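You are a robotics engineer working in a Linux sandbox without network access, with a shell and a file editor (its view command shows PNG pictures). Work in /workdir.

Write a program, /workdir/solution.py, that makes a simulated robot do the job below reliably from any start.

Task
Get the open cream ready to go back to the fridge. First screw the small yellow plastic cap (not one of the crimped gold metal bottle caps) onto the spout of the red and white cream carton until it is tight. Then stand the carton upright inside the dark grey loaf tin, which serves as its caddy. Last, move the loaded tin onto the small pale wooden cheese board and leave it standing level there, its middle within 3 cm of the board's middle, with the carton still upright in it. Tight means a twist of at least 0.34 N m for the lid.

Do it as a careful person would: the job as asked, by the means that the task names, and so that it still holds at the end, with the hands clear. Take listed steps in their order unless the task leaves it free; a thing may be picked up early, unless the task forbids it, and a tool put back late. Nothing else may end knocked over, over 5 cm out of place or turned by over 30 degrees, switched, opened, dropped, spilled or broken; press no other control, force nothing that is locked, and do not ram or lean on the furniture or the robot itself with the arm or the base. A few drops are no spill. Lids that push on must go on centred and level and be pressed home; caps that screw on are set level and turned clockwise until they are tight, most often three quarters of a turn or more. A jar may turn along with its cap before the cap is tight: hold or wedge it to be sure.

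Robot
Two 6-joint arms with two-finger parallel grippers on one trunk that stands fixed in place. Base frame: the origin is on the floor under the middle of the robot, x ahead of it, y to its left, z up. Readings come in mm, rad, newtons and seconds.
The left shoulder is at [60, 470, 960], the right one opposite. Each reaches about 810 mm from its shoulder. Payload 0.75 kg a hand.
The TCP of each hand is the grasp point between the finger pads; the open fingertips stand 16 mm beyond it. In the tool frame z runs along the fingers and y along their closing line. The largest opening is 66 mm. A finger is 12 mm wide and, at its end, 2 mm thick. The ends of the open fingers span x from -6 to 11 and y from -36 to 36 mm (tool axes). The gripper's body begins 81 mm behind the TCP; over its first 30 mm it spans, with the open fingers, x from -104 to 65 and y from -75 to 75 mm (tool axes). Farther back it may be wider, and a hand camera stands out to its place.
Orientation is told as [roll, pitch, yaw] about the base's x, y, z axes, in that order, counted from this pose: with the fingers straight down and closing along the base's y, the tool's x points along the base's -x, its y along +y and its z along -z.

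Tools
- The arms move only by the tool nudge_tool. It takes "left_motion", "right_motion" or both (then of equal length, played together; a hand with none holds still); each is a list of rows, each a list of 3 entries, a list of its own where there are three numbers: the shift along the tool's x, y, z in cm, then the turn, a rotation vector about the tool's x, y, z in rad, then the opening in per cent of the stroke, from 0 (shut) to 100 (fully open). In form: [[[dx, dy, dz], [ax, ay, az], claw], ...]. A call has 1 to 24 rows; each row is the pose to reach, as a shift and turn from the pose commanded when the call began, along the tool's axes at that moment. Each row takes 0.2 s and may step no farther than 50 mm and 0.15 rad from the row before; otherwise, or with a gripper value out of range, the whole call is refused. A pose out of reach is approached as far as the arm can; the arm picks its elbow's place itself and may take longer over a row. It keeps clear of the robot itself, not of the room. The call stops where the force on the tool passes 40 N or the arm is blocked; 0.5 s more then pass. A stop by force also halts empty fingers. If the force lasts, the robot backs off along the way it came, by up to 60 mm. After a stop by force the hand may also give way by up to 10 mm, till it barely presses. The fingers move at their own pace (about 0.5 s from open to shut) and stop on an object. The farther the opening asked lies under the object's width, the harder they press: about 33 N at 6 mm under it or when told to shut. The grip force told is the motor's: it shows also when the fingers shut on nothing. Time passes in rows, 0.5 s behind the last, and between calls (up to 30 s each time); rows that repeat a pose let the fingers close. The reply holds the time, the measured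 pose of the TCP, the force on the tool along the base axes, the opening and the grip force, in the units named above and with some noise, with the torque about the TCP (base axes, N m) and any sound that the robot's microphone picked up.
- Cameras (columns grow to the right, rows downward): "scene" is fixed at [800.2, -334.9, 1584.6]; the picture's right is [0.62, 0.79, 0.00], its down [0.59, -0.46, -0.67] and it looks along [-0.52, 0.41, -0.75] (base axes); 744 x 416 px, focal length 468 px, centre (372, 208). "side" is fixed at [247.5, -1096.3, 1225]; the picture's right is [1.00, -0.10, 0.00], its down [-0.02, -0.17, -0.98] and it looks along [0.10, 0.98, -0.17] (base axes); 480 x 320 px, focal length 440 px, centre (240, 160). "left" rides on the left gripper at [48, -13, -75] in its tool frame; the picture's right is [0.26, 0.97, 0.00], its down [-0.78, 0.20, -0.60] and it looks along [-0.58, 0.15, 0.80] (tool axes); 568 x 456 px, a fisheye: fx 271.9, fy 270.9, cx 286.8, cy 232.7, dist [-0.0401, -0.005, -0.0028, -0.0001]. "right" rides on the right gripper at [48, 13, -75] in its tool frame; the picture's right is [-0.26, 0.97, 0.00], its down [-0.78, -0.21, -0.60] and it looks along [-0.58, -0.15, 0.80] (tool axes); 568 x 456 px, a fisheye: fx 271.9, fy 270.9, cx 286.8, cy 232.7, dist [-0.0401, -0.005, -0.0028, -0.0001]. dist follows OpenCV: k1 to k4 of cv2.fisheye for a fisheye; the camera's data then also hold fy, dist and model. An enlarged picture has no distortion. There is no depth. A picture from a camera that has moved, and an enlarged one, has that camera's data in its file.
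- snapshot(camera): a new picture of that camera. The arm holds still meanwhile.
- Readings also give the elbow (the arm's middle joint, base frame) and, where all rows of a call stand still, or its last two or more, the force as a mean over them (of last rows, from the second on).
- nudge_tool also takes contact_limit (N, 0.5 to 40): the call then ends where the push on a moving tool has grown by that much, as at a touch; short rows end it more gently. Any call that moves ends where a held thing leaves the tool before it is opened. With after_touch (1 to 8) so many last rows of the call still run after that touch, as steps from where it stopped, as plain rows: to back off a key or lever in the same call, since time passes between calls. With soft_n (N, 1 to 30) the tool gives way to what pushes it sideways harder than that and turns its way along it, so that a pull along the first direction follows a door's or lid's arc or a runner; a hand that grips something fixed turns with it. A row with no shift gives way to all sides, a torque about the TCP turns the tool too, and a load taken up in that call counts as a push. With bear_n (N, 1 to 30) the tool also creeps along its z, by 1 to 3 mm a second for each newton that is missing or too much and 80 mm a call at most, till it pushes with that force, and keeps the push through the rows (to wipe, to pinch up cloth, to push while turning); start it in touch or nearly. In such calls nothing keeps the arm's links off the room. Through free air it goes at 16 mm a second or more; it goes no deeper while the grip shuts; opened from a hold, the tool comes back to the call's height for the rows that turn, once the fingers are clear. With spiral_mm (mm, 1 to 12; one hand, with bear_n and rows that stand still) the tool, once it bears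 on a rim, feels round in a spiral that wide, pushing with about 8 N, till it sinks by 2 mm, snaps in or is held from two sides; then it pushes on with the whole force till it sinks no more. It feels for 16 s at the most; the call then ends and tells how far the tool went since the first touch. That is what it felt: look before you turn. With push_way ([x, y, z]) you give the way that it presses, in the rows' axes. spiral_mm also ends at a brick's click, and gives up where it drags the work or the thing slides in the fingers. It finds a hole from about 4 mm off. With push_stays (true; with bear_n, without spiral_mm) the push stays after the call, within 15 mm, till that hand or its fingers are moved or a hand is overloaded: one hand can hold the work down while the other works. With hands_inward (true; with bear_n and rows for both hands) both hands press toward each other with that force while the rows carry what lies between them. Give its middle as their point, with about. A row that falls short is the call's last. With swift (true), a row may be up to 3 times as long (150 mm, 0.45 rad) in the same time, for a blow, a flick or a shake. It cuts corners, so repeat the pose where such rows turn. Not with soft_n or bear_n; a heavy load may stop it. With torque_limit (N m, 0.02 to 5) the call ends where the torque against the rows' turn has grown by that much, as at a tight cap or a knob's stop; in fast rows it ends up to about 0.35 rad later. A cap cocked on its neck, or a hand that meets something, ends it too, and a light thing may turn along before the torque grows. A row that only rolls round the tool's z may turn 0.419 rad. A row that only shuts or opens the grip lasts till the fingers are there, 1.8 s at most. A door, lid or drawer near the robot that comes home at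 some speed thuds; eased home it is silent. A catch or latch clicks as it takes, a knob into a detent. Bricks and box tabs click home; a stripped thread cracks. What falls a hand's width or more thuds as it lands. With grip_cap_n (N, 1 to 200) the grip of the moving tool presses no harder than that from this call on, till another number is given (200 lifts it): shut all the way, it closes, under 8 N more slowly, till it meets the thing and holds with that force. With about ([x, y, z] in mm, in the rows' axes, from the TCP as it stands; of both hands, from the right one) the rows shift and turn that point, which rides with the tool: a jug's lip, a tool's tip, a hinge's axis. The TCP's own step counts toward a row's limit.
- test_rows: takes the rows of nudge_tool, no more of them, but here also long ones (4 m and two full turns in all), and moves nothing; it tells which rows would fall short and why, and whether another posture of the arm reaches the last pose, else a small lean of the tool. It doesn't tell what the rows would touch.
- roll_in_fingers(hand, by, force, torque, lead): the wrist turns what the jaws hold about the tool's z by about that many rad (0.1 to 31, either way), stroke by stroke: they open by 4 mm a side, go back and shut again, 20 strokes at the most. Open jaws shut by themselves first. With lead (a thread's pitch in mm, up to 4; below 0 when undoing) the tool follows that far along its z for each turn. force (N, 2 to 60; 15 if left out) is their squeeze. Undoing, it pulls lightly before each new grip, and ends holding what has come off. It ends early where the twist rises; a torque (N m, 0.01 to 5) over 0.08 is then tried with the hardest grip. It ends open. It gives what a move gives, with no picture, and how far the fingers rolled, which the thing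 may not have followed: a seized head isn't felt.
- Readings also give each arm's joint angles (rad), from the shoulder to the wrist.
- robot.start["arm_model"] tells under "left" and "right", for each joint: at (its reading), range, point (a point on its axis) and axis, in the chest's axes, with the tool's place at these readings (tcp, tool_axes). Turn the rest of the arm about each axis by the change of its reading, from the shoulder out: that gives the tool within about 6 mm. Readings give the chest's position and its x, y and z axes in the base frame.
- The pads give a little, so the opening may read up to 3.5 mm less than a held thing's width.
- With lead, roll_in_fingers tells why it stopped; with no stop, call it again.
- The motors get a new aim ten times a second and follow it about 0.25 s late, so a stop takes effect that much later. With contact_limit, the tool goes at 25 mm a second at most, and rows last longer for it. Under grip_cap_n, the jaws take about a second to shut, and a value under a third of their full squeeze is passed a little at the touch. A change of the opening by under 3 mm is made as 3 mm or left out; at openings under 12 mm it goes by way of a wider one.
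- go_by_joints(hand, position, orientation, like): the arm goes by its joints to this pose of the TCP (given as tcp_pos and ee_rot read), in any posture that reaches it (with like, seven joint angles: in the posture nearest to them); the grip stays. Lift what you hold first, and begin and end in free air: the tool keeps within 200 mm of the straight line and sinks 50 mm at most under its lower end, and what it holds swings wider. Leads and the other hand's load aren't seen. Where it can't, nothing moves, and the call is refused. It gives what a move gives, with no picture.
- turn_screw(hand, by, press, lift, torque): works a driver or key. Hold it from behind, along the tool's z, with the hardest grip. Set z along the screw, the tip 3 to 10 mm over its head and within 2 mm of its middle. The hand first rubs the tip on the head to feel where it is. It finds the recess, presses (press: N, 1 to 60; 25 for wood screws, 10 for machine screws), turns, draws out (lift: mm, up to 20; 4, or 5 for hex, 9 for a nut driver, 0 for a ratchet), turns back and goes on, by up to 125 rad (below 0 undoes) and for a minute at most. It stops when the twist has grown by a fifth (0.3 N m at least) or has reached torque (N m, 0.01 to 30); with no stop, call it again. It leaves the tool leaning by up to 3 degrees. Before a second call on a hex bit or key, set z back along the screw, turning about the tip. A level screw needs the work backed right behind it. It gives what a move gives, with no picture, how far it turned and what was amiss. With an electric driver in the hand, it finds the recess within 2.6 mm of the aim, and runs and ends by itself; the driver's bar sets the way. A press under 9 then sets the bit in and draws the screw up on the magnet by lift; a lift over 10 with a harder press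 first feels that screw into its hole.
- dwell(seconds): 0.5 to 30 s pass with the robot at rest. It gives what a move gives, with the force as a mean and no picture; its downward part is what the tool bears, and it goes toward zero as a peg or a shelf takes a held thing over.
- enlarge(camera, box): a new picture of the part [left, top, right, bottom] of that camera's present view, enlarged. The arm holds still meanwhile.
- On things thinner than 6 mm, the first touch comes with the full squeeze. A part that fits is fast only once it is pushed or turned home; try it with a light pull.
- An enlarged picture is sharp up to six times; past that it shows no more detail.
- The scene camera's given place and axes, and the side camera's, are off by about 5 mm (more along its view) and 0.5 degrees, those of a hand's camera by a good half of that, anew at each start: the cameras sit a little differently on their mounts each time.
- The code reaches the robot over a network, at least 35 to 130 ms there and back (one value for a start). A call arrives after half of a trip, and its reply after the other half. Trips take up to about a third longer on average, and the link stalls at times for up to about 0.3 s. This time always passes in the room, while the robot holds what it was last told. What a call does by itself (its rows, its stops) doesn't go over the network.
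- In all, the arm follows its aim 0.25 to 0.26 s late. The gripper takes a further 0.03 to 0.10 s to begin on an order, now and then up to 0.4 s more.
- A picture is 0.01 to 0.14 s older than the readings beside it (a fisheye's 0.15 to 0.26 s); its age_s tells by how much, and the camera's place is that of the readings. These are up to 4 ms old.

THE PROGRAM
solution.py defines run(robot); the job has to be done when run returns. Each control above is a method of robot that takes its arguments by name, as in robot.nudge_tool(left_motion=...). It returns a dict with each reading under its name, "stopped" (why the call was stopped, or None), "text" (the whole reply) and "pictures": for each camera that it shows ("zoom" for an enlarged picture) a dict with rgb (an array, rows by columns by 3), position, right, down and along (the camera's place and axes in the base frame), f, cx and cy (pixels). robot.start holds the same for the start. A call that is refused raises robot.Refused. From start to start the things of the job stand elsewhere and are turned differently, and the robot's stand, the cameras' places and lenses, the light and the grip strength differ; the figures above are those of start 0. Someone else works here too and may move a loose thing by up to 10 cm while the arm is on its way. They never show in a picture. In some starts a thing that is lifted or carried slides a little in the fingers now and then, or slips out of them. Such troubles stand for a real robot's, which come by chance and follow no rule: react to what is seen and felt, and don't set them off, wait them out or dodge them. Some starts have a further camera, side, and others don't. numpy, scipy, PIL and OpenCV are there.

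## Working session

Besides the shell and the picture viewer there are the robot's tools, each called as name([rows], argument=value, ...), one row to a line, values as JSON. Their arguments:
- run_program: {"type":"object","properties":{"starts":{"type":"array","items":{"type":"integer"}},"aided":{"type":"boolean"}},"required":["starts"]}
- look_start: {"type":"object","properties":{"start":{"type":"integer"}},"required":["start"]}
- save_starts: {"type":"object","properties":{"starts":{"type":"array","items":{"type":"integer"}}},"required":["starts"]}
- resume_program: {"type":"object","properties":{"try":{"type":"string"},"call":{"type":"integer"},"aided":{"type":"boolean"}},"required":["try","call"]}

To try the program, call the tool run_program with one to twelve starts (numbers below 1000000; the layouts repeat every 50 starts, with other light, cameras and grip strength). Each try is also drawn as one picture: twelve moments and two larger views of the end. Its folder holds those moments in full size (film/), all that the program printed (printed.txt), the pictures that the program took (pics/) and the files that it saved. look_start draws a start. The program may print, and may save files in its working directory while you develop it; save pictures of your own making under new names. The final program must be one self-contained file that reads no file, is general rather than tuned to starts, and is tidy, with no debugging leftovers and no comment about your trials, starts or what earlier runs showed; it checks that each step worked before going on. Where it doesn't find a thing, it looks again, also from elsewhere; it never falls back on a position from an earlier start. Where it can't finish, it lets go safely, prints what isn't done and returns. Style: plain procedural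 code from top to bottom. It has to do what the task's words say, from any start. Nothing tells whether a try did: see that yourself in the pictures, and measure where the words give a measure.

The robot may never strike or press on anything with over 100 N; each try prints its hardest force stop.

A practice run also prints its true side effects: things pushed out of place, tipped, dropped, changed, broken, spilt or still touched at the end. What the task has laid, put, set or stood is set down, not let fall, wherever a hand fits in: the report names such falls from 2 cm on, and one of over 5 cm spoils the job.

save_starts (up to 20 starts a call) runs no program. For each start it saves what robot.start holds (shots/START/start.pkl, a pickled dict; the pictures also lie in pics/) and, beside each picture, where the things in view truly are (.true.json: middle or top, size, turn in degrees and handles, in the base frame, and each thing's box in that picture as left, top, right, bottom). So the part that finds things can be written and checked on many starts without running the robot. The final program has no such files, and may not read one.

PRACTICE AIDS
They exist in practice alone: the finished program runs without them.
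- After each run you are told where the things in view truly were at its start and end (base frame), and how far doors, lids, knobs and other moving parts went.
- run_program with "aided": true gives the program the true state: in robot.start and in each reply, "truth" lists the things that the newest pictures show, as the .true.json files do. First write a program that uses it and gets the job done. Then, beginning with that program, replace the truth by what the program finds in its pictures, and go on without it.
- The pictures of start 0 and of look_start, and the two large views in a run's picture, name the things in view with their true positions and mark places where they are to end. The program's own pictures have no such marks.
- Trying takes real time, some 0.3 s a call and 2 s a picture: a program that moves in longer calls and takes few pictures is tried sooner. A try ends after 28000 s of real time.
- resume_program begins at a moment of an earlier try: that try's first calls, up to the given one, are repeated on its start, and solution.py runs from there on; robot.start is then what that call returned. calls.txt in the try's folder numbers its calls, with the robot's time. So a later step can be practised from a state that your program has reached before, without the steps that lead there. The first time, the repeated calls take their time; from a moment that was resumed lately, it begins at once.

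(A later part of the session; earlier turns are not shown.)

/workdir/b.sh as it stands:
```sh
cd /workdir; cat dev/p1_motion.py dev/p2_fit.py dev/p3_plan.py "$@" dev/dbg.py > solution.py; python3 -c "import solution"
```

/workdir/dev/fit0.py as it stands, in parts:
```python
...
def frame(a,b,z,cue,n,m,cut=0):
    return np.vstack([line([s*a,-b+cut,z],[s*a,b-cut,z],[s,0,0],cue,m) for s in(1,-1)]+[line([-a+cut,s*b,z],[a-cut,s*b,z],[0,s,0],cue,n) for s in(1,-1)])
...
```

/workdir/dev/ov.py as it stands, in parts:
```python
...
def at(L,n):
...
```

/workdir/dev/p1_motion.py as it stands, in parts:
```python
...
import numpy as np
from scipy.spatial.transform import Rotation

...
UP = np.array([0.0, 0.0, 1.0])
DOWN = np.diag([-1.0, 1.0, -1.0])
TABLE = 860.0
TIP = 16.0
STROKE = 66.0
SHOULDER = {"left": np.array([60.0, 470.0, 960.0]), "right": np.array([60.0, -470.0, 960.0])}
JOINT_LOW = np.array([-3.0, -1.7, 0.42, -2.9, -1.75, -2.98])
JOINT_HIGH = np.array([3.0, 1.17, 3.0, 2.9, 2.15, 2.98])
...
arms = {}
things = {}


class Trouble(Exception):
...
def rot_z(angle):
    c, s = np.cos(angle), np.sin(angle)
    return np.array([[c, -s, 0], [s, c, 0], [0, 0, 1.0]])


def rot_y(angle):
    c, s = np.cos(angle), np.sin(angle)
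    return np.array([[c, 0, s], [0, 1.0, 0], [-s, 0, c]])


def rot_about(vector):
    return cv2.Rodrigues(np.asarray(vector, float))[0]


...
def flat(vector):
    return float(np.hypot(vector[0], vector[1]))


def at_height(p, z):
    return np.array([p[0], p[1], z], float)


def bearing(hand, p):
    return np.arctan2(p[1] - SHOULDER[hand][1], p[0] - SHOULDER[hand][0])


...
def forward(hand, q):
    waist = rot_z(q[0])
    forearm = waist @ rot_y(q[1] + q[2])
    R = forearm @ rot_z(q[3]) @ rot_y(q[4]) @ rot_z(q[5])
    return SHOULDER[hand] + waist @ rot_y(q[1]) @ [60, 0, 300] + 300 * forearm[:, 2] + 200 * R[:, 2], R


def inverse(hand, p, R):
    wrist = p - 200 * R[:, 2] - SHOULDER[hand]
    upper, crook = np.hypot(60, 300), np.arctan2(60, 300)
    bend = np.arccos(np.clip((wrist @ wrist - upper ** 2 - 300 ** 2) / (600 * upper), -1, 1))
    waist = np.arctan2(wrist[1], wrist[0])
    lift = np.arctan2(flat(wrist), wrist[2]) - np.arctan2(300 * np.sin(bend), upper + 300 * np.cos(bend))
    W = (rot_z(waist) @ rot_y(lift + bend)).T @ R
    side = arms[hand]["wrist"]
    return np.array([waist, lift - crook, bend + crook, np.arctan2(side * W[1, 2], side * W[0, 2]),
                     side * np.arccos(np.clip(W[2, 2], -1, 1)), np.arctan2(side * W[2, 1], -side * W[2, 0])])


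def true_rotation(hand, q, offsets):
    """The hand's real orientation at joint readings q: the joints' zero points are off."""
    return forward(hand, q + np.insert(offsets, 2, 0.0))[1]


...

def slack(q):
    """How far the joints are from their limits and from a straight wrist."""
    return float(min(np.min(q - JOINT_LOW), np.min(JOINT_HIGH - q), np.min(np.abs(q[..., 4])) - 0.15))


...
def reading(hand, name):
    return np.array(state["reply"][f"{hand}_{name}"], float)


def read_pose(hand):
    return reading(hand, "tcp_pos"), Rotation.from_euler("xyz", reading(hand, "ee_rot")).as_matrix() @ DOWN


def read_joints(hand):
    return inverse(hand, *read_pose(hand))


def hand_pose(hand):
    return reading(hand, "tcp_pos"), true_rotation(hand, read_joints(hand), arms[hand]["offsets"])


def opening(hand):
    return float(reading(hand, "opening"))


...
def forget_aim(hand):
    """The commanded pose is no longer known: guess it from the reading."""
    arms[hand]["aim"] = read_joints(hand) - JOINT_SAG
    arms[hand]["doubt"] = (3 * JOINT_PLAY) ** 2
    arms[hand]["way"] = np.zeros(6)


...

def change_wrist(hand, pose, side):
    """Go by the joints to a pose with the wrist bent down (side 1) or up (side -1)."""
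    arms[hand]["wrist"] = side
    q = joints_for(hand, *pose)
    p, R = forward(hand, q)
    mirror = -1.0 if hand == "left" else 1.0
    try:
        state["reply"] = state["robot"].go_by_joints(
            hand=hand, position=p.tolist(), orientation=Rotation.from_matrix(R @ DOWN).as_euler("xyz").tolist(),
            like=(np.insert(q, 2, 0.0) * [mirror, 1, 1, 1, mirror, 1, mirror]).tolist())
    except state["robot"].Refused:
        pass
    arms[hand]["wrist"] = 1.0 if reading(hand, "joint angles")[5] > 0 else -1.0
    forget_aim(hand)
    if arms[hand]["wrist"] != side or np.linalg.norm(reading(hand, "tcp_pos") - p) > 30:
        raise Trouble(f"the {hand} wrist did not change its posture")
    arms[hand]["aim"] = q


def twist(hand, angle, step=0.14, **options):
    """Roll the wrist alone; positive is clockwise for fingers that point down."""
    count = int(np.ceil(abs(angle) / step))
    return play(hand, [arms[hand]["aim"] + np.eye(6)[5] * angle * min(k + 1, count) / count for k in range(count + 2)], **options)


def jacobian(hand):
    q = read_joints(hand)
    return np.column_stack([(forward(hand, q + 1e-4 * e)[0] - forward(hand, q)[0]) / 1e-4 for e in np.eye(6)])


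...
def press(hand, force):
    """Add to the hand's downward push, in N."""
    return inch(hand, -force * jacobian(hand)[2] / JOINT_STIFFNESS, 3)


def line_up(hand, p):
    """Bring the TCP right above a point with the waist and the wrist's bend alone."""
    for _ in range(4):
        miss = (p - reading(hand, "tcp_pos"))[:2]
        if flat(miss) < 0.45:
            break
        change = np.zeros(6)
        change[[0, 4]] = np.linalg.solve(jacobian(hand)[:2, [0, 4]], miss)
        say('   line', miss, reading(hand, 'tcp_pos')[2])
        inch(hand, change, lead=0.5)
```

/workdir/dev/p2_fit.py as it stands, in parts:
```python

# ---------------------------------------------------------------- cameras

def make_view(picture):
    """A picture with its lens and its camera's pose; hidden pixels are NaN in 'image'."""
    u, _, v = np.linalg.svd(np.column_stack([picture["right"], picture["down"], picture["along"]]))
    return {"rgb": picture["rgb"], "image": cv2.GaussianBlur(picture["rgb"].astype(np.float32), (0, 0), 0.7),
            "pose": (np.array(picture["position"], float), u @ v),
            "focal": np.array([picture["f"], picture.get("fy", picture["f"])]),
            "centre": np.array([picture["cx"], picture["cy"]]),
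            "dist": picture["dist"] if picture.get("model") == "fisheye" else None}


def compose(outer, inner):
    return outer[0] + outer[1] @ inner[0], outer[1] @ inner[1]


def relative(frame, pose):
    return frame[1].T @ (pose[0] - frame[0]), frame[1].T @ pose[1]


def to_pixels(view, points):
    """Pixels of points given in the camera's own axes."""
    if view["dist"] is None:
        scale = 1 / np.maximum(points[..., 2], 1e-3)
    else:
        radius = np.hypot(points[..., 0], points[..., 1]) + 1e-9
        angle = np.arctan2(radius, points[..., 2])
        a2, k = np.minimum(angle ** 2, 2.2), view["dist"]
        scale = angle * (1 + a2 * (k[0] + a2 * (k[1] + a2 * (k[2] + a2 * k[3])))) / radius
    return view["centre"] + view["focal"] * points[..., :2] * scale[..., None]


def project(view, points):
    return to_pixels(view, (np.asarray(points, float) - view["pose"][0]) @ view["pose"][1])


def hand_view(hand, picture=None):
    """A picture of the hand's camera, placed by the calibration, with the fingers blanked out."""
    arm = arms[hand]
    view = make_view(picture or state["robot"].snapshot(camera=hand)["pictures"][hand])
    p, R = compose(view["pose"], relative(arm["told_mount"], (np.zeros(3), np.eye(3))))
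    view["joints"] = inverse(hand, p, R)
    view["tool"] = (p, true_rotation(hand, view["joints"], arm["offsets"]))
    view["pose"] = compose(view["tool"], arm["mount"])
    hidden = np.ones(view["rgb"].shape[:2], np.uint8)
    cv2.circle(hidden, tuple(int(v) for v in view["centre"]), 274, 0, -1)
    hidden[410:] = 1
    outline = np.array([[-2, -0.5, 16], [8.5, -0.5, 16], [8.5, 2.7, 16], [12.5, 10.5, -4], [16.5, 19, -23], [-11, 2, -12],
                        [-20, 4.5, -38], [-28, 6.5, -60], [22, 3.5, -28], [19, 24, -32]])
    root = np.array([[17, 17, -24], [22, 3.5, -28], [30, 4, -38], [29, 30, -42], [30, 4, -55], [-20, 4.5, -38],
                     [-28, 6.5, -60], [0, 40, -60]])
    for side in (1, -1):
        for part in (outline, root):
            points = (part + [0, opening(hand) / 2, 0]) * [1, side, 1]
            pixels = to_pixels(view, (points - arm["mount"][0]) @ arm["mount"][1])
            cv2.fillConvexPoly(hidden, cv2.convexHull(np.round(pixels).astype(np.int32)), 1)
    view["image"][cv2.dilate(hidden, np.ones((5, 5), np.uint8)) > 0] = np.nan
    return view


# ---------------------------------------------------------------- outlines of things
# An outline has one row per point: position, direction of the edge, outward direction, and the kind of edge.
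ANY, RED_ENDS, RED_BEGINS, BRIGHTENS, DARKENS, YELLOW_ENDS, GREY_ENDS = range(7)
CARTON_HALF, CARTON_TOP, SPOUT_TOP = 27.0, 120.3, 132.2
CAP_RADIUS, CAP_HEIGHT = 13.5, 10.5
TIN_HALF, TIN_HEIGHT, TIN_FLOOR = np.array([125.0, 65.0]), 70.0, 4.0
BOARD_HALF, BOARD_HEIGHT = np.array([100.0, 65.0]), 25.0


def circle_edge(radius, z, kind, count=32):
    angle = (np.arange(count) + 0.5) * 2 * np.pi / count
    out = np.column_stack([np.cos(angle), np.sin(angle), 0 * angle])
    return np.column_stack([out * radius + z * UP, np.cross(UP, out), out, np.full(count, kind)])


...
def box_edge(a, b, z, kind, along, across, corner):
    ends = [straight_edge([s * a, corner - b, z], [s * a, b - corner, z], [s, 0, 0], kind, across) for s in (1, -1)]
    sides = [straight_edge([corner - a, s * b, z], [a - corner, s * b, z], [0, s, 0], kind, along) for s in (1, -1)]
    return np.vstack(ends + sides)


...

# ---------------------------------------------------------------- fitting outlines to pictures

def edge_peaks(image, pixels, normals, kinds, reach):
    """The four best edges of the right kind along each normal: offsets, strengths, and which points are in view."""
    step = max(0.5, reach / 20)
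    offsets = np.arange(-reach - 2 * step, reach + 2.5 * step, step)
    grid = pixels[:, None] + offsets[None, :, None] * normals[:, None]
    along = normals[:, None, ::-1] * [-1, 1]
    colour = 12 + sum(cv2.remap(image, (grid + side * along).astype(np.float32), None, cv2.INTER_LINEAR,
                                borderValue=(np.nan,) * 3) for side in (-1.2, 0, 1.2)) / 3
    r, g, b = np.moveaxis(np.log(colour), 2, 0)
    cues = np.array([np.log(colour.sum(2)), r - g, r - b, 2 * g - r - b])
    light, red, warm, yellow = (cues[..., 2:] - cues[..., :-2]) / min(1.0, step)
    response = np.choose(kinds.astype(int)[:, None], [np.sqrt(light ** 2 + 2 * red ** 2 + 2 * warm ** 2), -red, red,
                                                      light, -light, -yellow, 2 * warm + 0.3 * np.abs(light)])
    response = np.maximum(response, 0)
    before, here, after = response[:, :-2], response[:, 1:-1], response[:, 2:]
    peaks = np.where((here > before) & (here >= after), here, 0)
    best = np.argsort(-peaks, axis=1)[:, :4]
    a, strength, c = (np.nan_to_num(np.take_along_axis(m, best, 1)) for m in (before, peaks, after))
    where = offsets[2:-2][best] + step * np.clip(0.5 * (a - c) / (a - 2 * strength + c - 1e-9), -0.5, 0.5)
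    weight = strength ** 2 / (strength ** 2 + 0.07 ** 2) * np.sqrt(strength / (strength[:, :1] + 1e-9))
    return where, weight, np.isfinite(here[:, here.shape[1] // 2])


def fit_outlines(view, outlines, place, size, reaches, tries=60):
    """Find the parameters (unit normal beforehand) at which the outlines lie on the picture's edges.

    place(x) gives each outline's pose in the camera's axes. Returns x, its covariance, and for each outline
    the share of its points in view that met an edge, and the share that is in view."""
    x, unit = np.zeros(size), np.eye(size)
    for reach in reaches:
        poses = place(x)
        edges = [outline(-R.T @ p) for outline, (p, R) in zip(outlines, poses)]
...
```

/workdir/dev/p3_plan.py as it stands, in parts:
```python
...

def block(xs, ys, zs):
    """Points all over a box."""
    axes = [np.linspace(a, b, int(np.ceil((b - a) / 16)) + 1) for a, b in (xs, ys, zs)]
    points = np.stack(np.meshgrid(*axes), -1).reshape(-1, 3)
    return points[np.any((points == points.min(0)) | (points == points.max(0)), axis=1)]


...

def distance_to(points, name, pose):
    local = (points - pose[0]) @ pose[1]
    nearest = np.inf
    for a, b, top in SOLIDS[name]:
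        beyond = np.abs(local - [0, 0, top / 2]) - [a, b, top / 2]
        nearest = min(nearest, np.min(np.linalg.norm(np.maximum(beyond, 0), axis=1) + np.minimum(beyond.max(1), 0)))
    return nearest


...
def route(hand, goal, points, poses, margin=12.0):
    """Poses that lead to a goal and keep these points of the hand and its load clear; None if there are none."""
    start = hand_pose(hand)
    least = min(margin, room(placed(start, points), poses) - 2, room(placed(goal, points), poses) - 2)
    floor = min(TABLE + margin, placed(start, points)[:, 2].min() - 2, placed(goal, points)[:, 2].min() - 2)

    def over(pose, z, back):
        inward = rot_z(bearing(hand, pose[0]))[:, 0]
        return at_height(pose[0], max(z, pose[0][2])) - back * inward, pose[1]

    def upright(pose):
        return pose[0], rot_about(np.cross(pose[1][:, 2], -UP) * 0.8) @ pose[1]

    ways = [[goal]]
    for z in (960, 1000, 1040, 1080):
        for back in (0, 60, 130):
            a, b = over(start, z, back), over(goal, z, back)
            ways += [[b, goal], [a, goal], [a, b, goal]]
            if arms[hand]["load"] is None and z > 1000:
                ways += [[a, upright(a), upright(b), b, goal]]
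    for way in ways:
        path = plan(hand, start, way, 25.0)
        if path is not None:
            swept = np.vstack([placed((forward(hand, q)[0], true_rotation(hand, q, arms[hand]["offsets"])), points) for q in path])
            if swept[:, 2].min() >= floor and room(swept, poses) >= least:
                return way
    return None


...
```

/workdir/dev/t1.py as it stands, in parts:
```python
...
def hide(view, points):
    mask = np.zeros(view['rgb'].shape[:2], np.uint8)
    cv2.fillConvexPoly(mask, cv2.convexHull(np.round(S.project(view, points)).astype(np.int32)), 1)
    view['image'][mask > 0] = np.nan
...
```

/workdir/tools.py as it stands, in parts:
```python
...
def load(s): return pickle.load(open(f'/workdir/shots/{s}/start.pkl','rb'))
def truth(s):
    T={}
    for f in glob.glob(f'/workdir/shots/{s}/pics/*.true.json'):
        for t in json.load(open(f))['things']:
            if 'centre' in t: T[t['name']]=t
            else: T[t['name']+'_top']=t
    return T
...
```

View /workdir/v/a.jpg

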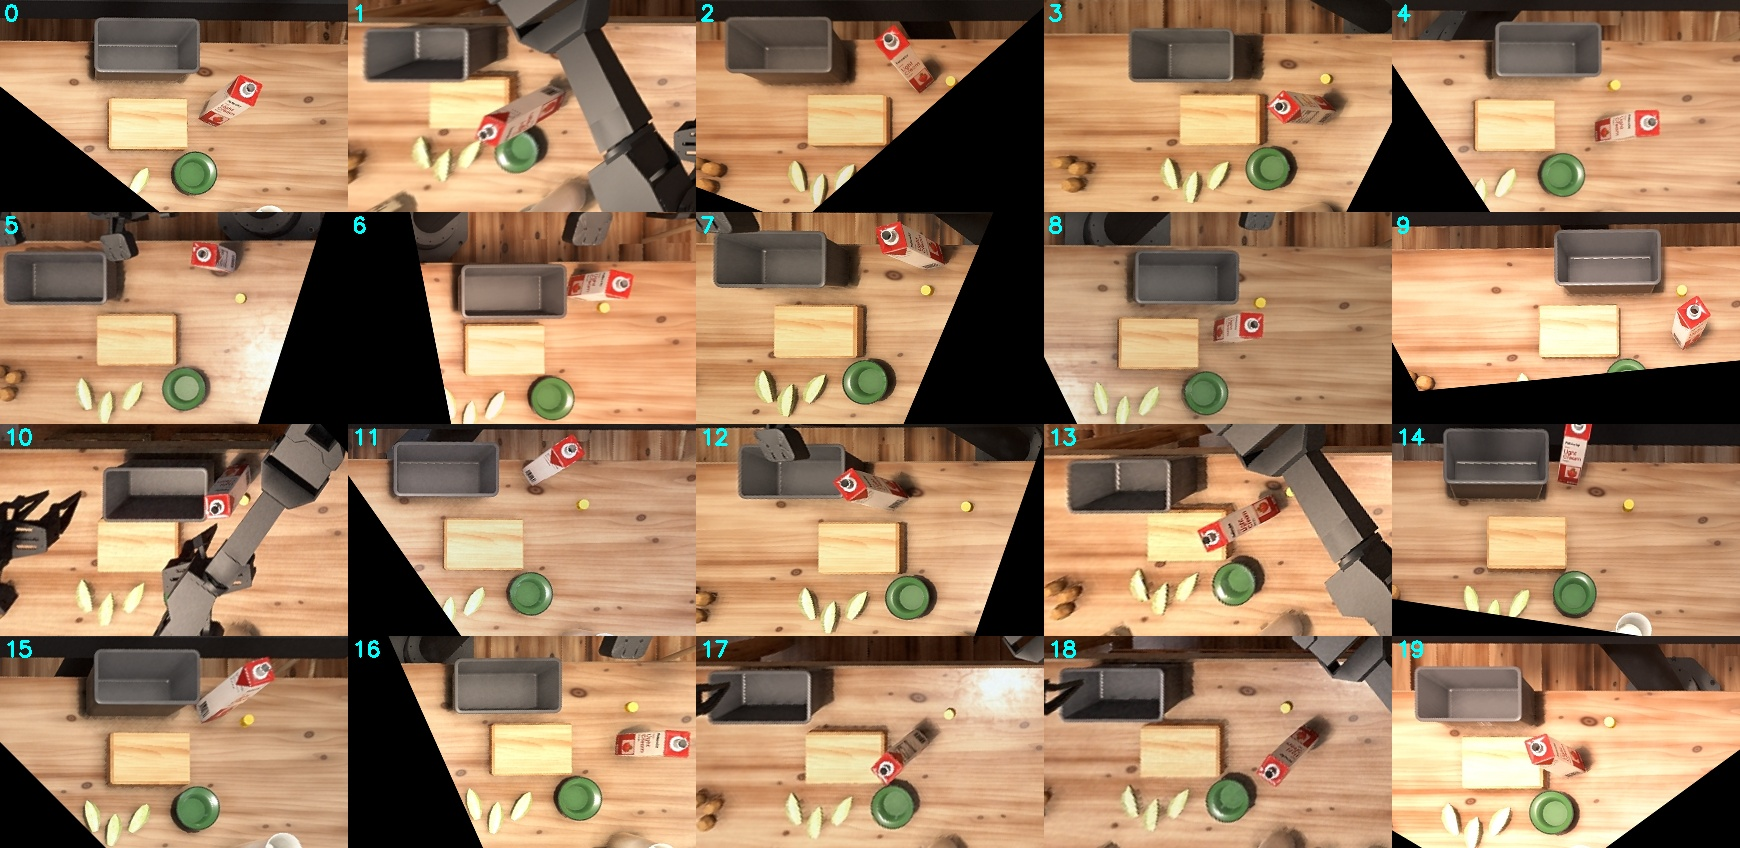

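```bash
cd /workdir && cp -r dev dev_old && python3 - <<'EOF'
p='dev/p1_motion.py'; s=open(p).read()
a=s.index('def true_rotation'); b=s.index('def slack')
s=s[:a]+'''def true_pose(hand, q, offsets=None):
    """The hand's real pose at joint readings q: the joints' zero points and the arm's foot are off."""
    offsets = arms[hand]["offsets"] if offsets is None else offsets
    p, R = forward(hand, q + offsets[:6])
    return p + offsets[6:], R


def joints_for(hand, p, R):
    """The joint readings at which the hand really has this pose."""
    offsets = arms[hand]["offsets"]
    return inverse(hand, p - offsets[6:], R) - offsets[:6]


'''+s[b:]
s=s.replace('''    return reading(hand, "tcp_pos"), true_rotation(hand, read_joints(hand), arms[hand]["offsets"])''','''    return true_pose(hand, read_joints(hand))''')
s=s.replace('''    side = arms[hand]["wrist"]
    return np.array([waist, lift - crook, bend + crook, np.arctan2(side * W[1, 2], side * W[0, 2]),
                     side * np.arccos(np.clip(W[2, 2], -1, 1)), np.arctan2(side * W[2, 1], -side * W[2, 0])])''','''    return np.array([waist, lift - crook, bend + crook, np.arctan2(W[1, 2], W[0, 2]),
                     np.arccos(np.clip(W[2, 2], -1, 1)), np.arctan2(W[2, 1], -W[2, 0])])''')
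a=s.index('def change_wrist'); b=s.index('def twist')
s=s[:a]+s[b:]
s=s.replace("JOINT_LOW = np.array([-3.0, -1.7, 0.42, -2.9, -1.75, -2.98])","JOINT_LOW = np.array([-3.0, -1.7, 0.42, -2.9, 0.15, -2.98])")
s=s.replace("return float(min(np.min(q - JOINT_LOW), np.min(JOINT_HIGH - q), np.min(np.abs(q[..., 4])) - 0.15))","return float(min(np.min(q - JOINT_LOW), np.min(JOINT_HIGH - q)))")
s=s.replace('''miss = (p - reading(hand, "tcp_pos"))[:2]''','''miss = (p - hand_pose(hand)[0])[:2]''')
s=s.replace("things = {}\n","things = {}\ncameras = {}\n")
s=s.replace('''def bearing(hand, p):''','''def compose(outer, inner):
    return outer[0] + outer[1] @ inner[0], outer[1] @ inner[1]


def relative(frame, pose):
    return frame[1].T @ (pose[0] - frame[0]), frame[1].T @ pose[1]


def placed(pose, points):
    return points @ pose[1].T + pose[0]


def shifted(pose, shift):
    return pose[0] + shift, pose[1]


def yaw_of(pose):
    return np.arctan2(pose[1][1, 0], pose[1][0, 0])


def bearing(hand, p):''')
s=s.replace("TABLE = 860.0\n","ORIGIN = (np.zeros(3), np.eye(3))\nTABLE = 860.0\n")
open(p,'w').write(s)

old=open('dev/p2_fit.py').read()
outl=old[old.index('# ---------------------------------------------------------------- outlines of things'):old.index('# ---------------------------------------------------------------- fitting outlines')]
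peaks=old[old.index('def edge_peaks'):old.index('def fit_outlines')]
topix=old[old.index('def to_pixels'):old.index('def hand_view')]
shapes='''

# ---------------------------------------------------------------- shapes of the hand and of the things

def block(xs, ys, zs):
    """Points all over a box."""
    axes = [np.linspace(a, b, int(np.ceil((b - a) / 16)) + 1) for a, b in (xs, ys, zs)]
    points = np.stack(np.meshgrid(*axes), -1).reshape(-1, 3)
    return points[np.any((points == points.min(0)) | (points == points.max(0)), axis=1)]


HAND_PARTS = [block((-22, 22), (-75, 75), (-98, -70)), block((-38, 30), (-36, 36), (-98, -85)),
              block((40, 62), (-25, 25), (-92, -70)), block((-38, 30), (-28, 28), (-220, -98)),
              block((-22, 22), (-22, 22), (-13, 13)) @ rot_y(0.44).T + [-90, 0, -118]]
HAND_BODY = np.vstack(HAND_PARTS)
FINGER = np.array([[x, y, z] for z, left, right, thick in ((16, -3, 9, 3), (6, -6, 11, 7), (-4, -9, 13, 11), (-14, -12, 15, 15),
                                                           (-28, -18, 20, 21), (-42, -25, 28, 26), (-56, -25, 25, 26))
                   for x in (left, (left + right) / 2, right) for y in ((16 - z) * 0.08, thick)])
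CARTON_HALF, CARTON_TOP, SPOUT_TOP = 27.0, 120.3, 132.2
CAP_RADIUS, CAP_HEIGHT = 13.5, 10.5
TIN_HALF, TIN_HEIGHT, TIN_FLOOR = np.array([125.0, 65.0]), 70.0, 4.0
BOARD_HALF, BOARD_HEIGHT = np.array([100.0, 65.0]), 25.0
SOLIDS = {"cap": [(CAP_RADIUS, CAP_RADIUS, CAP_HEIGHT)], "carton": [(28.5, 28.5, CARTON_TOP + 1), (14, 14, SPOUT_TOP + 3)],
          "tin": [(*TIN_HALF, TIN_HEIGHT)], "board": [(*BOARD_HALF, BOARD_HEIGHT)]}


def finger_points(width):
    finger = FINGER + [0, width / 2, 0]
    return np.vstack([finger, finger * [1, -1, 1]])


def thing_points(name):
    return np.vstack([block((-a, a), (-b, b), (0, top)) for a, b, top in SOLIDS[name]])


'''
outl=outl.replace('''CARTON_HALF, CARTON_TOP, SPOUT_TOP = 27.0, 120.3, 132.2
CAP_RADIUS, CAP_HEIGHT = 13.5, 10.5
TIN_HALF, TIN_HEIGHT, TIN_FLOOR = np.array([125.0, 65.0]), 70.0, 4.0
BOARD_HALF, BOARD_HEIGHT = np.array([100.0, 65.0]), 25.0
''','')
open('dev/p2_shapes.py','w').write(shapes+outl.rstrip()+'\n')
open('dev/p3_see.py','w').write('''

# ---------------------------------------------------------------- cameras

def make_view(picture):
    """A picture with its lens and its camera's pose; hidden pixels are NaN in 'image'."""
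    u, _, v = np.linalg.svd(np.column_stack([picture["right"], picture["down"], picture["along"]]))
    return {"rgb": picture["rgb"], "image": cv2.GaussianBlur(picture["rgb"].astype(np.float32), (0, 0), 0.7),
            "pose": (np.array(picture["position"], float), u @ v),
            "focal": np.array([picture["f"], picture.get("fy", picture["f"])]),
            "centre": np.array([picture["cx"], picture["cy"]]),
            "dist": picture["dist"] if picture.get("model") == "fisheye" else None}


'''+topix.replace('''    return to_pixels(view, (np.asarray(points, float) - view["pose"][0]) @ view["pose"][1])''','''    p, R = eye_pose(view)
    return to_pixels(view, (np.asarray(points, float) - p) @ R)''').replace('def project(','''def eye_pose(view, change=0.0):
    """The camera's real pose, as far as the errors of its arm or its stand are known."""
    offsets = view["owner"]["offsets"] + change
    if "hand" in view:
        return compose(true_pose(view["hand"], view["joints"], offsets), view["owner"]["mount"])
    return view["pose"][0] + offsets[:3], rot_about(offsets[3:]) @ view["pose"][1]


def project(''')+'''def hide(view, points, rim=2):
    """Blank out what lies behind a convex body."""
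    mask = np.zeros(view["rgb"].shape[:2], np.uint8)
    pixels = np.round(np.clip(project(view, points), -3000, 3000)).astype(np.int32)
    cv2.fillConvexPoly(mask, cv2.convexHull(pixels), 1)
    view["image"][cv2.dilate(mask, np.ones((2 * rim + 1, 2 * rim + 1), np.uint8)) > 0] = np.nan


def hand_view(hand, picture=None):
    """A picture of the hand's camera with the fingers blanked out."""
    view = make_view(picture or state["robot"].snapshot(camera=hand)["pictures"][hand])
    view.update(owner=arms[hand], hand=hand, joints=read_joints(hand))
    rows, columns = np.indices(view["rgb"].shape[:2])
    view["image"][(np.hypot(columns - view["centre"][0], rows - view["centre"][1]) > 272) | (rows > 408)] = np.nan
    tip = np.array([[-2, -0.5, 16], [8.5, -0.5, 16], [8.5, 2.7, 16], [12.5, 10.5, -4], [16.5, 19, -23], [-11, 2, -12],
                    [-20, 4.5, -38], [-28, 6.5, -60], [22, 3.5, -28], [19, 24, -32]])
    root = np.array([[17, 17, -24], [22, 3.5, -28], [30, 4, -38], [29, 30, -42], [30, 4, -55], [-20, 4.5, -38],
                     [-28, 6.5, -60], [0, 40, -60]])
    for side in (1, -1):
        for part in (tip, root):
            hide(view, placed(hand_pose(hand), (part + [0, opening(hand) / 2, 0]) * [1, side, 1]))
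    return view


def room_view(camera, picture=None):
    """A picture of a fixed camera with the arms blanked out."""
    view = make_view(picture or state["robot"].snapshot(camera=camera)["pictures"][camera])
    view["owner"] = cameras[camera]
    ball = block((-32, 32), (-32, 32), (-32, 32))
    for hand in arms:
        p, R = tool = hand_pose(hand)
        joints = [SHOULDER[hand], reading(hand, "elbow"), p - 200 * R[:, 2]]
        for a, b in zip(joints, joints[1:]):
            hide(view, np.vstack([a + ball, b + ball]))
        for part in HAND_PARTS + np.split(finger_points(opening(hand)), 2):
            hide(view, placed(tool, part))
    return view


# ---------------------------------------------------------------- fitting outlines to pictures

'''+peaks+'''def fit_outlines(view, outlines, place, size, tries=150):
    """Find the parameters (unit normal beforehand) at which the outlines lie on the picture's edges.

    place(x) gives each outline's pose in the camera's axes. Returns x, its covariance, and for each outline
    the share of its points in view that met an edge, and the share that is in view."""
    x, unit, reach = np.zeros(size), np.eye(size), None
    for _ in range(4):
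        poses = place(x)
        edges = [outline(-R.T @ p) for outline, (p, R) in zip(outlines, poses)]

        def pixels_at(poses, column=None):
            return to_pixels(view, np.vstack([(e[:, :3] + (0.1 * e[:, column:column + 3] if column else 0)) @ R.T + p
                                              for e, (p, R) in zip(edges, poses)]))

        pixels = pixels_at(poses)
        normals = (pixels_at(poses, 3) - pixels)[:, ::-1] * [1, -1]
        normals /= np.linalg.norm(normals, axis=1)[:, None] + 1e-12
        normals *= np.where(np.sum(normals * (pixels_at(poses, 6) - pixels), axis=1) < 0, -1, 1)[:, None]
        J = np.column_stack([100 * np.sum(normals * (pixels_at(place(x + 0.01 * e)) - pixels), axis=1) for e in unit])
        reach = max(3.0, reach / 2.7) if reach else float(np.clip(2.5 * np.percentile(np.linalg.norm(J, axis=1), 70), 6, 48))
        where, weight, seen = edge_peaks(view["image"], pixels, normals, np.concatenate([e[:, 9] for e in edges]), reach)
        steps = np.random.default_rng(0).normal(size=(tries, size))
        steps[0], tries = 0, 1
        for blur in np.geomspace(reach / 3, max(0.6, reach / 12), 8):
            miss = where - (steps @ J.T)[..., None]
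            match = weight * np.exp(-0.5 * (miss / blur) ** 2)
            total = match.sum(2)
            stiffness = total / (total + 0.3) / (2 * blur) ** 2
            information = (J.T * stiffness[:, None]) @ J + unit
            pull = (stiffness * (match * miss).sum(2) / (total + 1e-9)) @ J - x - steps
            steps = steps + np.linalg.solve(information, pull[..., None])[..., 0]
        best = np.argmax(match.max(2).sum(1) - np.sum((x + steps) ** 2, axis=1))
        x = x + steps[best]
    cuts = np.cumsum([len(e) for e in edges])[:-1]
    quality = [(m[s].sum() / max(s.sum(), 1), s.mean()) for m, s in zip(np.split(match[best].max(1), cuts), np.split(seen, cuts))]
    return x, np.linalg.inv(information[best]), quality


def calibrate_mount(hand, picture):
    """Find where the camera really sits on the hand from the open fingers in its picture."""
    view = make_view(picture)
    view["image"] += 60
    p, R = relative(read_pose(hand), view["pose"])

    def mount(x):
        return p + R @ (x[:3] * [2.0, 2.0, 4.5]), rot_about(0.004 * x[3:]) @ R

    x, _, [(score, _)] = fit_outlines(view, [finger_outline], lambda x: [relative(mount(x), ORIGIN)], 6)
    if score > arms[hand]["mount_score"]:
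        arms[hand].update(mount=mount(x), mount_score=score)


# ---------------------------------------------------------------- one joint estimate of the errors and the things' poses

def unhidden(edge, pose, eye, others):
    """Mark the points of an outline that lie behind other things, so that they are left out."""
    points, eye = placed(pose, edge[:, :3]), placed(pose, eye)
    blocked = np.zeros(len(edge), bool)
    for name, other in others.items():
        a, b, top = SOLIDS[name][0]
        rise = np.maximum(other[0][2] + top - points[:, 2], 0) / np.maximum(eye[2] - points[:, 2], 1)
        ray = (points + np.linspace(0, 1, 7)[:, None, None] * rise[:, None] * (eye - points) - other[0]) @ other[1]
        inside = (np.abs(ray[..., 0]) < a) & (np.abs(ray[..., 1]) < b)
        blocked |= (inside != inside[0]).any(0) | inside[0] & (ray[0, :, 2] < 2)
    edge = edge.copy()
    edge[blocked, :3] += 1e5 * UP
    return edge


def moved_by(pose, change):
    return pose[0] + [change[0], change[1], 0.0], rot_z(change[2]) @ pose[1]


def standing():
    """The poses of the things that are known and in no hand."""
    return {name: thing["pose"] for name, thing in things.items()
            if thing["pose"] is not None and name not in (arms["left"]["load"], arms["right"]["load"])}


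def loosen(covariance, name, spread, turn):
    slots = things[name]["slots"]
    covariance[slots] = covariance[:, slots] = 0
    covariance[slots, slots] = np.array([spread, spread, turn]) ** 2


def put(name, pose, spread=4.0, turn=0.04):
    """A thing now stands at about this pose."""
    things[name]["pose"] = pose
    loosen(state["covariance"], name, spread, turn)


def measure(view, names, guesses=None):
    """Fit things near their known poses, or near fresh guesses, together with the errors of the camera's pose."""
    owner, guesses = view["owner"], guesses or {}
    covariance = state["covariance"].copy()
    covariance[owner["slots"], owner["slots"]] += owner["drift"] ** 2
    for name in names:
        covariance[things[name]["slots"], things[name]["slots"]] += np.array([0.8, 0.8, 0.008]) ** 2
        if name in guesses:
            loosen(covariance, name, 9.0, 0.08)
    slots = np.concatenate([owner["slots"]] + [things[name]["slots"] for name in names])
    root, count = np.linalg.cholesky(covariance[np.ix_(slots, slots)]), len(owner["slots"])
    poses = [guesses.get(name, things[name]["pose"]) for name in names]

    def place(x):
        change = root @ x
        eye = eye_pose(view, change[:count])
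        return [relative(eye, moved_by(pose, own)) for pose, own in zip(poses, change[count:].reshape(-1, 3))]

    def outline(name, pose):
        others = {other: at for other, at in standing().items() if other != name and other in ("carton", "tin")}
        return lambda eye: unhidden(things[name]["outline"](eye), pose, eye, others)

    x, spread, quality = fit_outlines(view, [outline(*item) for item in zip(names, poses)], place, len(slots))
    gain = covariance[:, slots] @ np.linalg.inv(root).T
    return {"guesses": guesses, "change": gain @ x, "covariance": covariance - gain @ (np.eye(len(x)) - spread) @ gain.T,
            "score": {name: score * min(1.0, seen / 0.4) for name, (score, seen) in zip(names, quality)}}


def accept(result):
    state["covariance"] = result["covariance"]
    for owner in [*arms.values(), *cameras.values()]:
        owner["offsets"] = owner["offsets"] + result["change"][owner["slots"]]
    for name, thing in things.items():
        pose = result["guesses"].get(name, thing["pose"])
        thing["pose"] = pose and moved_by(pose, result["change"][thing["slots"]])


def arm_covariance(hand):
    """Beforehand the joints' zero points may be off by degrees, but the TCP by little while the fingers point down."""
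    covariance = np.diag(np.append(np.radians([1.3, 1.3, 1.3, 3.0, 2.4, 3.0]), [6.0, 6.0, 5.0]) ** 2)
    q = inverse(hand, at_height(0.3 * SHOULDER[hand], 980) + [340, 0, 0], DOWN)
    J = np.hstack([jacobian(hand, q), np.eye(3)])
    return covariance - covariance @ J.T @ np.linalg.solve(J @ covariance @ J.T + 6.0 ** 2 * np.eye(3), J @ covariance)


def set_up(robot):
    state.update(robot=robot, reply=robot.start)
    blocks = []

    def slots(covariance):
        blocks.append(covariance)
        return sum(len(block) for block in blocks[:-1]) + np.arange(len(covariance))

    for hand in SHOULDER:
        picture = robot.start["pictures"][hand]
        arms[hand] = {"claw": 100.0, "load": None, "offsets": np.zeros(9), "slots": slots(arm_covariance(hand)),
                      "drift": np.array([0.001, 0.001, 0.001, 0.003, 0.003, 0.003, 1.2, 1.2, 1.2]),
                      "mount": relative(read_pose(hand), make_view(picture)["pose"]), "mount_score": 0.5}
        forget_aim(hand)
        calibrate_mount(hand, picture)
    for camera in ("scene", "side"):
        if camera in robot.start["pictures"]:
            along = make_view(robot.start["pictures"][camera])["pose"][1][:, 2]
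            cameras[camera] = {"offsets": np.zeros(6), "drift": np.array([1.0, 1.0, 1.0, 0.0, 0.0, 0.0]), "slots": slots(
                block_diag(3.0 ** 2 * np.eye(3) + 7.0 ** 2 * np.outer(along, along), 0.006 ** 2 * np.eye(3)))}
    for name, outline in (("cap", cap_outline), ("carton", open_carton_outline), ("tin", tin_outline), ("board", board_outline)):
        things[name] = {"outline": outline, "pose": None, "level": TABLE, "slots": slots(np.eye(3))}
    state["covariance"] = block_diag(*blocks)
''')
s=open(p).read()
s=s.replace('''def jacobian(hand):
    q = read_joints(hand)
''','''def jacobian(hand, q):
''').replace("jacobian(hand)[","jacobian(hand, read_joints(hand))[")
s=s.replace("from scipy.spatial.transform","from scipy.linalg import block_diag\nfrom scipy.spatial.transform")
open(p,'w').write(s)
EOF
cat > dev/p4_find.py <<'EOF'


# ---------------------------------------------------------------- searching a picture for a thing

CELL = 2.5
GRID = np.stack(np.meshgrid(np.arange(200, 800, CELL), np.arange(-520, 520, CELL), indexing="ij"), -1)


def colour_cues(image):
    r, g, b = np.moveaxis(np.log(image + 12), -1, 0)
    return {"red": r - g, "grey": b - r, "yellow": 2 * g - r - b, "light": np.log(image.sum(-1) + 36)}


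def slopes(cue, soft):
    """The cue's gradient, with all strong edges counting alike."""
    smooth = cv2.GaussianBlur(cue, (7, 7), 1.0)
    gradient = np.nan_to_num(np.array(np.gradient(smooth)))
    return gradient / np.sqrt(np.sum(gradient ** 2, axis=0) + soft ** 2)


def stamp(points, values):
    """A small image with these values at these points around its middle."""
    half = int(np.abs(points[:, :2]).max() / CELL) + 4
    kernel = np.zeros((2 * half + 1, 2 * half + 1), np.float32)
    np.add.at(kernel, tuple(np.round(points[:, :2] / CELL + half).astype(int).T), values / len(points))
    return cv2.GaussianBlur(kernel, (0, 0), 0.7)


def candidates(view, name, count):
    """Poses at which the rim of the thing's top and its colour match the picture, seen from above."""
    colour, soft, top, rim, turns = {
        "cap": ("yellow", 0.05, 8.0, circle_edge(CAP_RADIUS, 0, ANY), [0.0]),
        "carton": ("red", 0.05, CARTON_TOP, np.vstack([box_edge(27.6, 27.6, 0, ANY, 14, 14, 2), circle_edge(16.5, 0, ANY, 40)
                                                       * [1, 1, 1, 1, 1, 1, -1, -1, 1, 1]]), np.arange(0, 90, 7.5)),
        "tin": ("grey", 0.02, TIN_HEIGHT - 1, box_edge(*TIN_HALF, 0, ANY, 80, 40, 10), np.arange(0, 180, 4.5)),
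        "board": ("yellow", 0.012, BOARD_HEIGHT - 3, box_edge(*(BOARD_HALF - 2), 0, ANY, 70, 45, 4), np.arange(0, 180, 4.5))}[name]
    level = things[name]["level"]
    pixels = project(view, np.dstack([GRID, np.full(GRID.shape[:2], level + top)])).astype(np.float32)
    cue = colour_cues(cv2.remap(view["image"], pixels, None, cv2.INTER_LINEAR, borderValue=(np.nan,) * 3))[colour]
    gradient = slopes(cue, soft).astype(np.float32)
    scores = []
    for turn in np.radians(turns):
        points, out = rim[:, :3] @ rot_z(turn).T, rim[:, 6:9] @ rot_z(turn).T
        scores.append(-sum(cv2.filter2D(gradient[k], -1, stamp(points, out[:, k]), borderType=cv2.BORDER_CONSTANT) for k in (0, 1)))
    best, turn = np.max(scores, axis=0), np.radians(turns)[np.argmax(scores, axis=0)]
    best[(GRID[..., 0] < 290) | (GRID[..., 0] > 720) | (np.abs(GRID[..., 1]) > 440)] = -1
    found = []
    for _ in range(count):
        cell = np.unravel_index(np.argmax(best), best.shape)
        found.append((float(best[cell]), (at_height(GRID[cell], level), rot_z(turn[cell]))))
        best[np.linalg.norm(GRID - GRID[cell], axis=2) < 15] = -1
    return found
EOF
cat > dev/dbg.py <<'EOF'


# ---- development aids
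import pickle, time, copy, traceback, sys
np.set_printoptions(precision=1, suppress=True, linewidth=200)
LOG = []
TXT = []
NAMES = {'cap': 'lid', 'carton': 'light cream carton', 'tin': 'loaf tin', 'board': 'cheese board'}
def say(*a):
    TXT.append(f"[{state['reply'].get('time_s', 0):.0f} #{getattr(state.get('robot'), 'n', 0)}] " + ' '.join(f'{x:.2f}' if isinstance(x, (float, np.floating)) else str(x) for x in a))
def show(h, tag=''):
    r = state['reply']
    say(tag, h[0], 'p', hand_pose(h)[0], 'F', reading(h, 'force'), 'M', r[h + '_moment'], 'o', opening(h), 'g', r[h + '_grasp_force'], 'q5', float(np.degrees(read_joints(h)[5])), 
        [l[:130] for l in r['text'].split('\n') if not l.startswith(('left', 'right', 'chest', 'time_s', 'stops so'))] or '')
def truth_of(r, name):
    c = [t for t in r.get('truth', []) if t['name'] == NAMES[name] and 'centre' in t and t['centre'][0] < 760]
    return c[0] if c else None
def tell(*names):
    r = state['robot'].last
    x = [f"{n} {[int(v) for v in t['centre']]} y{t['yaw']:.0f} t{t['tilt']}" for n in names or NAMES for t in [truth_of(r, n)] if t]
    if x: say('   TRUE', *x)
def from_truth():
    for n in NAMES:
        t = truth_of(state['robot'].last, n)
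        if t: put(n, (np.array([*t['centre'][:2], t['foot_top_z'][0]]), rot_z(np.radians(t['yaw']))), 5)
def snap():
    return copy.deepcopy(dict(arms=arms, cameras=cameras, things={n: dict(t, outline=t['outline'].__name__) for n, t in things.items()},
                              state={k: v for k, v in state.items() if k not in ('robot', 'reply')}))
def unsnap(s):
    s = copy.deepcopy(s); arms.update(s['arms']); cameras.clear(); cameras.update(s['cameras']); state.update(s['state'])
    things.update({n: dict(t, outline=globals()[t['outline']]) for n, t in s['things'].items()})
class Spy:
    def __init__(s, robot):
        s.r = robot; s.start = s.last = robot.start; s.Refused = robot.Refused; s.n = 0; s.keep('start', {}, robot.start, snap())
    def keep(s, name, kw, r, before):
        r = dict(r); r['pictures'] = {c: dict(p, rgb=cv2.imencode('.jpg', p['rgb'], [cv2.IMWRITE_JPEG_QUALITY, 97, cv2.IMWRITE_JPEG_SAMPLING_FACTOR, cv2.IMWRITE_JPEG_SAMPLING_FACTOR_444])[1]) for c, p in r.get('pictures', {}).items()}
        LOG.append(dict(n=s.n, name=name, kw=kw, r=r, snap=before))
    def __getattr__(s, name):
        def call(**kw):
            before = snap(); r = getattr(s.r, name)(**kw); s.n += 1; s.last = r; s.keep(name, kw, r, before)
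            if r.get('stopped'): say('STOPPED', str(r['stopped'])[:150])
            return r
        return call
_accept = accept
def accept(res):
    _accept(res); r = getattr(state['robot'], 'last', {})
    def one(n):
        t = truth_of(r, n); p = things[n]['pose']
        return f"{n} {p[0][:2]} {np.degrees(yaw_of(p)):.0f} q{res['score'][n]:.2f}" + (f" e{p[0][:2] - t['centre'][:2]}" if t else '')
    say('  seen', getattr(state['robot'], 'n', 0) and LOG[-1]['kw'].get('camera'), *[one(n) for n in res['score']])
_run = globals().get('run')
def run(robot):
    try: _run(Spy(robot))
    except Exception: TXT.append(traceback.format_exc()); print(traceback.format_exc()[-400:])
    finally:
        pickle.dump(LOG, open('log.pkl', 'wb')); open('trace.txt', 'w').write('\n'.join(TXT) + '\n')
def restore(robot, name, n):
    "the program's state just after call n"
    L = pickle.load(open(f'/workdir/runs/{name}/log.pkl', 'rb'))
    unsnap(([e for e in L if e['n'] > n][:1] or L[-1:])[0]['snap'])
    for h in arms: arms[h]['claw'] = [x for x in L if x['n'] <= n][-1]['snap']['arms'][h]['claw']
    state.update(robot=robot, reply=robot.start if 'left_opening' in robot.start else [x['r'] for x in L if x['n'] <= n and 'left_opening' in x['r']][-1]); robot.n = n
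def zoom(robot, cam, P, half=70):
    pic = robot.start['pictures'].get(cam)
    if pic is None: return
    v = make_view(dict(pic, rgb=np.zeros((4, 4, 3), np.uint8))); v['owner'] = {'offsets': np.zeros(6)}; u, w = project(v, P)
    W, H = (744, 416) if cam == 'scene' else (480, 320); b = half * H / W
    u = np.clip(u, half, W - half); w = np.clip(w, b, H - b)
    robot.enlarge(camera=cam, box=[int(u - half), int(w - b), int(u + half), int(w + b)])
EOF
python3 - <<'EOF'
s=open('/workdir/dev/p3_plan.py').read()
a=s.index('def block('); b=s.index('def distance_to')
s=s[:a]+s[b:]
s=s.replace('''(forward(hand, q)[0], true_rotation(hand, q, arms[hand]["offsets"]))''','true_pose(hand, q)')
open('/workdir/dev/p5_plan.py','w').write(s)
EOF
rm dev/p3_plan.py dev/p2_fit.py dev/a*.py dev/e?.py dev/x[1-7].py dev/fit0.py dev/kin.py dev/t1.py
echo 'cd /workdir; cat dev/p[1-5]_*.py "$@" dev/dbg.py > solution.py; python3 -c "import solution"' > b.sh; sh b.sh
cat > dev/t7.py <<'EOF'
import sys; sys.path.insert(0,'dev')
from ov import *
from solution import *
for s in range(20):
    class R: start=load(s)
    set_up(R); T=truth(s); line=f"{s} m{arms['left']['mount_score']:.2f},{arms['right']['mount_score']:.2f}"
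    v=room_view('scene',R.start['pictures']['scene']); t0=time.time()
    for n in ('tin','board','carton','cap'):
        c=candidates(v,n,3); t=T.get(NAMES[n]); line+=f' | {n}'
        for sc,pose in c:
            r=measure(v,[n],{n:pose}); p=moved_by(pose,r['change'][things[n]['slots']])
            e=flat(p[0][:2]-t['centre'][:2]) if t else 999
            line+=f" {sc:.2f}/{r['score'][n]:.2f}{'*' if e<14 else ' '}"
    print(line,'%.1fs'%(time.time()-t0))
EOF
python3 dev/t7.py
```

```text
0 m0.90,0.84 | tin 0.87/0.72* 0.52/0.31  0.52/0.56  | board 0.90/0.70* 0.51/0.70* 0.50/0.70* | carton 0.92/0.55* 0.36/0.20  0.35/0.18  | cap 0.56/0.39  0.54/0.39  0.53/0.30  1.4s
1 m0.93,0.82 | tin 0.85/0.56  0.68/0.57  0.67/0.58  | board 0.57/0.51* 0.52/0.27  0.50/0.41* | carton 0.68/0.45* 0.38/0.16  0.38/0.20  | cap 0.54/0.47  0.54/0.46  0.49/0.52  1.2s
2 m0.93,0.87 | tin 0.87/0.72* 0.65/0.72* 0.60/0.39  | board 0.83/0.79* 0.54/0.54  0.50/0.79* | carton 0.91/0.48* 0.34/0.23  0.33/0.12  | cap 0.64/0.31  0.57/0.78* 0.49/0.29  1.2s
3 m0.91,0.86 | tin 0.95/0.72* 0.74/0.69* 0.65/0.73* | board 0.86/0.64* 0.73/0.48  0.54/0.64* | carton 0.83/0.44* 0.38/0.20  0.33/0.19  | cap 0.88/0.89* 0.60/0.27  0.59/0.23  1.2s
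4 m0.91,0.87 | tin 0.97/0.82  0.70/0.82  0.63/0.82  | board 0.90/0.68  0.56/0.67  0.52/0.68  | carton 0.92/0.52  0.33/0.24  0.33/0.20  | cap 0.86/0.87  0.55/0.41  0.54/0.28  1.2s
5 m0.92,0.75 | tin 0.78/0.74* 0.60/0.26  0.58/0.23  | board 0.91/0.67* 0.54/0.67* 0.49/0.66  | carton 0.88/0.42* 0.34/0.22  0.30/0.15  | cap 0.86/0.92* 0.71/0.37  0.63/0.33  1.2s
6 m0.89,0.74 | tin 0.97/0.81* 0.62/0.80* 0.56/0.70* | board 0.93/0.70* 0.55/0.70* 0.52/0.69* | carton 0.92/0.50* 0.41/0.24  0.40/0.21  | cap 0.80/0.89* 0.54/0.36  0.54/0.39  1.2s
7 m0.95,0.87 | tin 0.74/0.78* 0.65/0.28  0.58/0.76* | board 0.78/0.81* 0.68/0.82* 0.56/0.80* | carton 0.90/0.59* 0.38/0.18  0.36/0.13  | cap 0.87/0.87* 0.57/0.24  0.56/0.31  1.2s
8 m0.94,0.86 | tin 0.97/0.83* 0.67/0.83* 0.65/0.82  | board 0.82/0.73* 0.55/0.73* 0.52/0.74  | carton 0.94/0.53* 0.30/0.22  0.30/0.22  | cap 0.90/0.90* 0.79/0.42  0.60/0.35  1.2s
9 m0.79,0.83 | tin 0.97/0.72* 0.64/0.72* 0.62/0.22  | board 0.80/0.70* 0.49/0.29  0.47/0.26  | carton 0.89/0.62* 0.36/0.14  0.35/0.13  | cap 0.83/0.91* 0.46/0.27  0.43/0.29  1.2s
10 m0.93,0.88 | tin 0.67/0.78* 0.66/0.77* 0.59/0.45  | board 0.74/0.58* 0.52/0.59* 0.47/0.31  | carton 0.28/0.53  0.27/0.29  0.25/0.51* | cap 0.52/0.32  0.43/0.35  0.42/0.46  1.2s
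11 m0.92,0.82 | tin 0.74/0.80* 0.49/0.47  0.48/0.80* | board 0.91/0.69* 0.54/0.69* 0.53/0.69* | carton 0.89/0.57* 0.39/0.56* 0.31/0.12  | cap 0.86/0.94* 0.64/0.40  0.55/0.25  1.2s
12 m0.92,0.78 | tin 0.62/0.67* 0.56/0.31  0.54/0.65  | board 0.85/0.64  0.73/0.66* 0.52/0.63  | carton 0.90/0.56  0.37/0.56  0.36/0.23  | cap 0.89/0.89* 0.63/0.42  0.60/0.30  1.2s
13 m0.93,0.84 | tin 0.87/0.65  0.71/0.64  0.69/0.64  | board 0.75/0.61  0.70/0.59  0.59/0.51  | carton 0.83/0.59  0.55/0.31  0.43/0.28  | cap 0.58/0.50  0.57/0.46  0.52/0.39  1.3s
14 m0.86,0.78 | tin 0.83/0.69  0.55/0.69* 0.53/0.68  | board 0.85/0.77  0.57/0.78  0.48/0.77* | carton 0.90/0.46  0.36/0.21  0.33/0.24  | cap 0.90/0.86  0.57/0.35  0.57/0.44  1.3s
15 m0.88,0.84 | tin 0.88/0.69* 0.61/0.68* 0.54/0.22  | board 0.76/0.76* 0.60/0.76* 0.49/0.76* | carton 0.76/0.54* 0.41/0.54* 0.35/0.22  | cap 0.87/0.74* 0.63/0.43  0.59/0.43  1.2s
16 m0.92,0.84 | tin 0.93/0.87* 0.63/0.86  0.61/0.88* | board 0.93/0.72  0.62/0.72* 0.55/0.71  | carton 0.88/0.62  0.35/0.17  0.32/0.25  | cap 0.85/0.90  0.58/0.93  0.55/0.34  1.2s
17 m0.92,0.86 | tin 0.70/0.69  0.61/0.67  0.58/0.46  | board 0.77/0.64  0.62/0.64  0.54/0.64* | carton 0.71/0.51* 0.35/0.23  0.34/0.51  | cap 0.76/0.89  0.71/0.47  0.60/0.48  1.2s
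18 m0.91,0.82 | tin 0.79/0.61  0.65/0.64  0.63/0.41  | board 0.78/0.68* 0.73/0.69* 0.54/0.68* | carton 0.76/0.53* 0.37/0.21  0.36/0.30  | cap 0.85/0.79* 0.59/0.48  0.57/0.47  1.2s
19 m0.92,0.90 | tin 0.94/0.79* 0.70/0.78* 0.68/0.78* | board 0.54/0.20  0.52/0.20  0.51/0.48  | carton 0.79/0.54* 0.41/0.19  0.37/0.18  | cap 0.70/0.86* 0.59/0.26  0.57/0.27  1.2s
```

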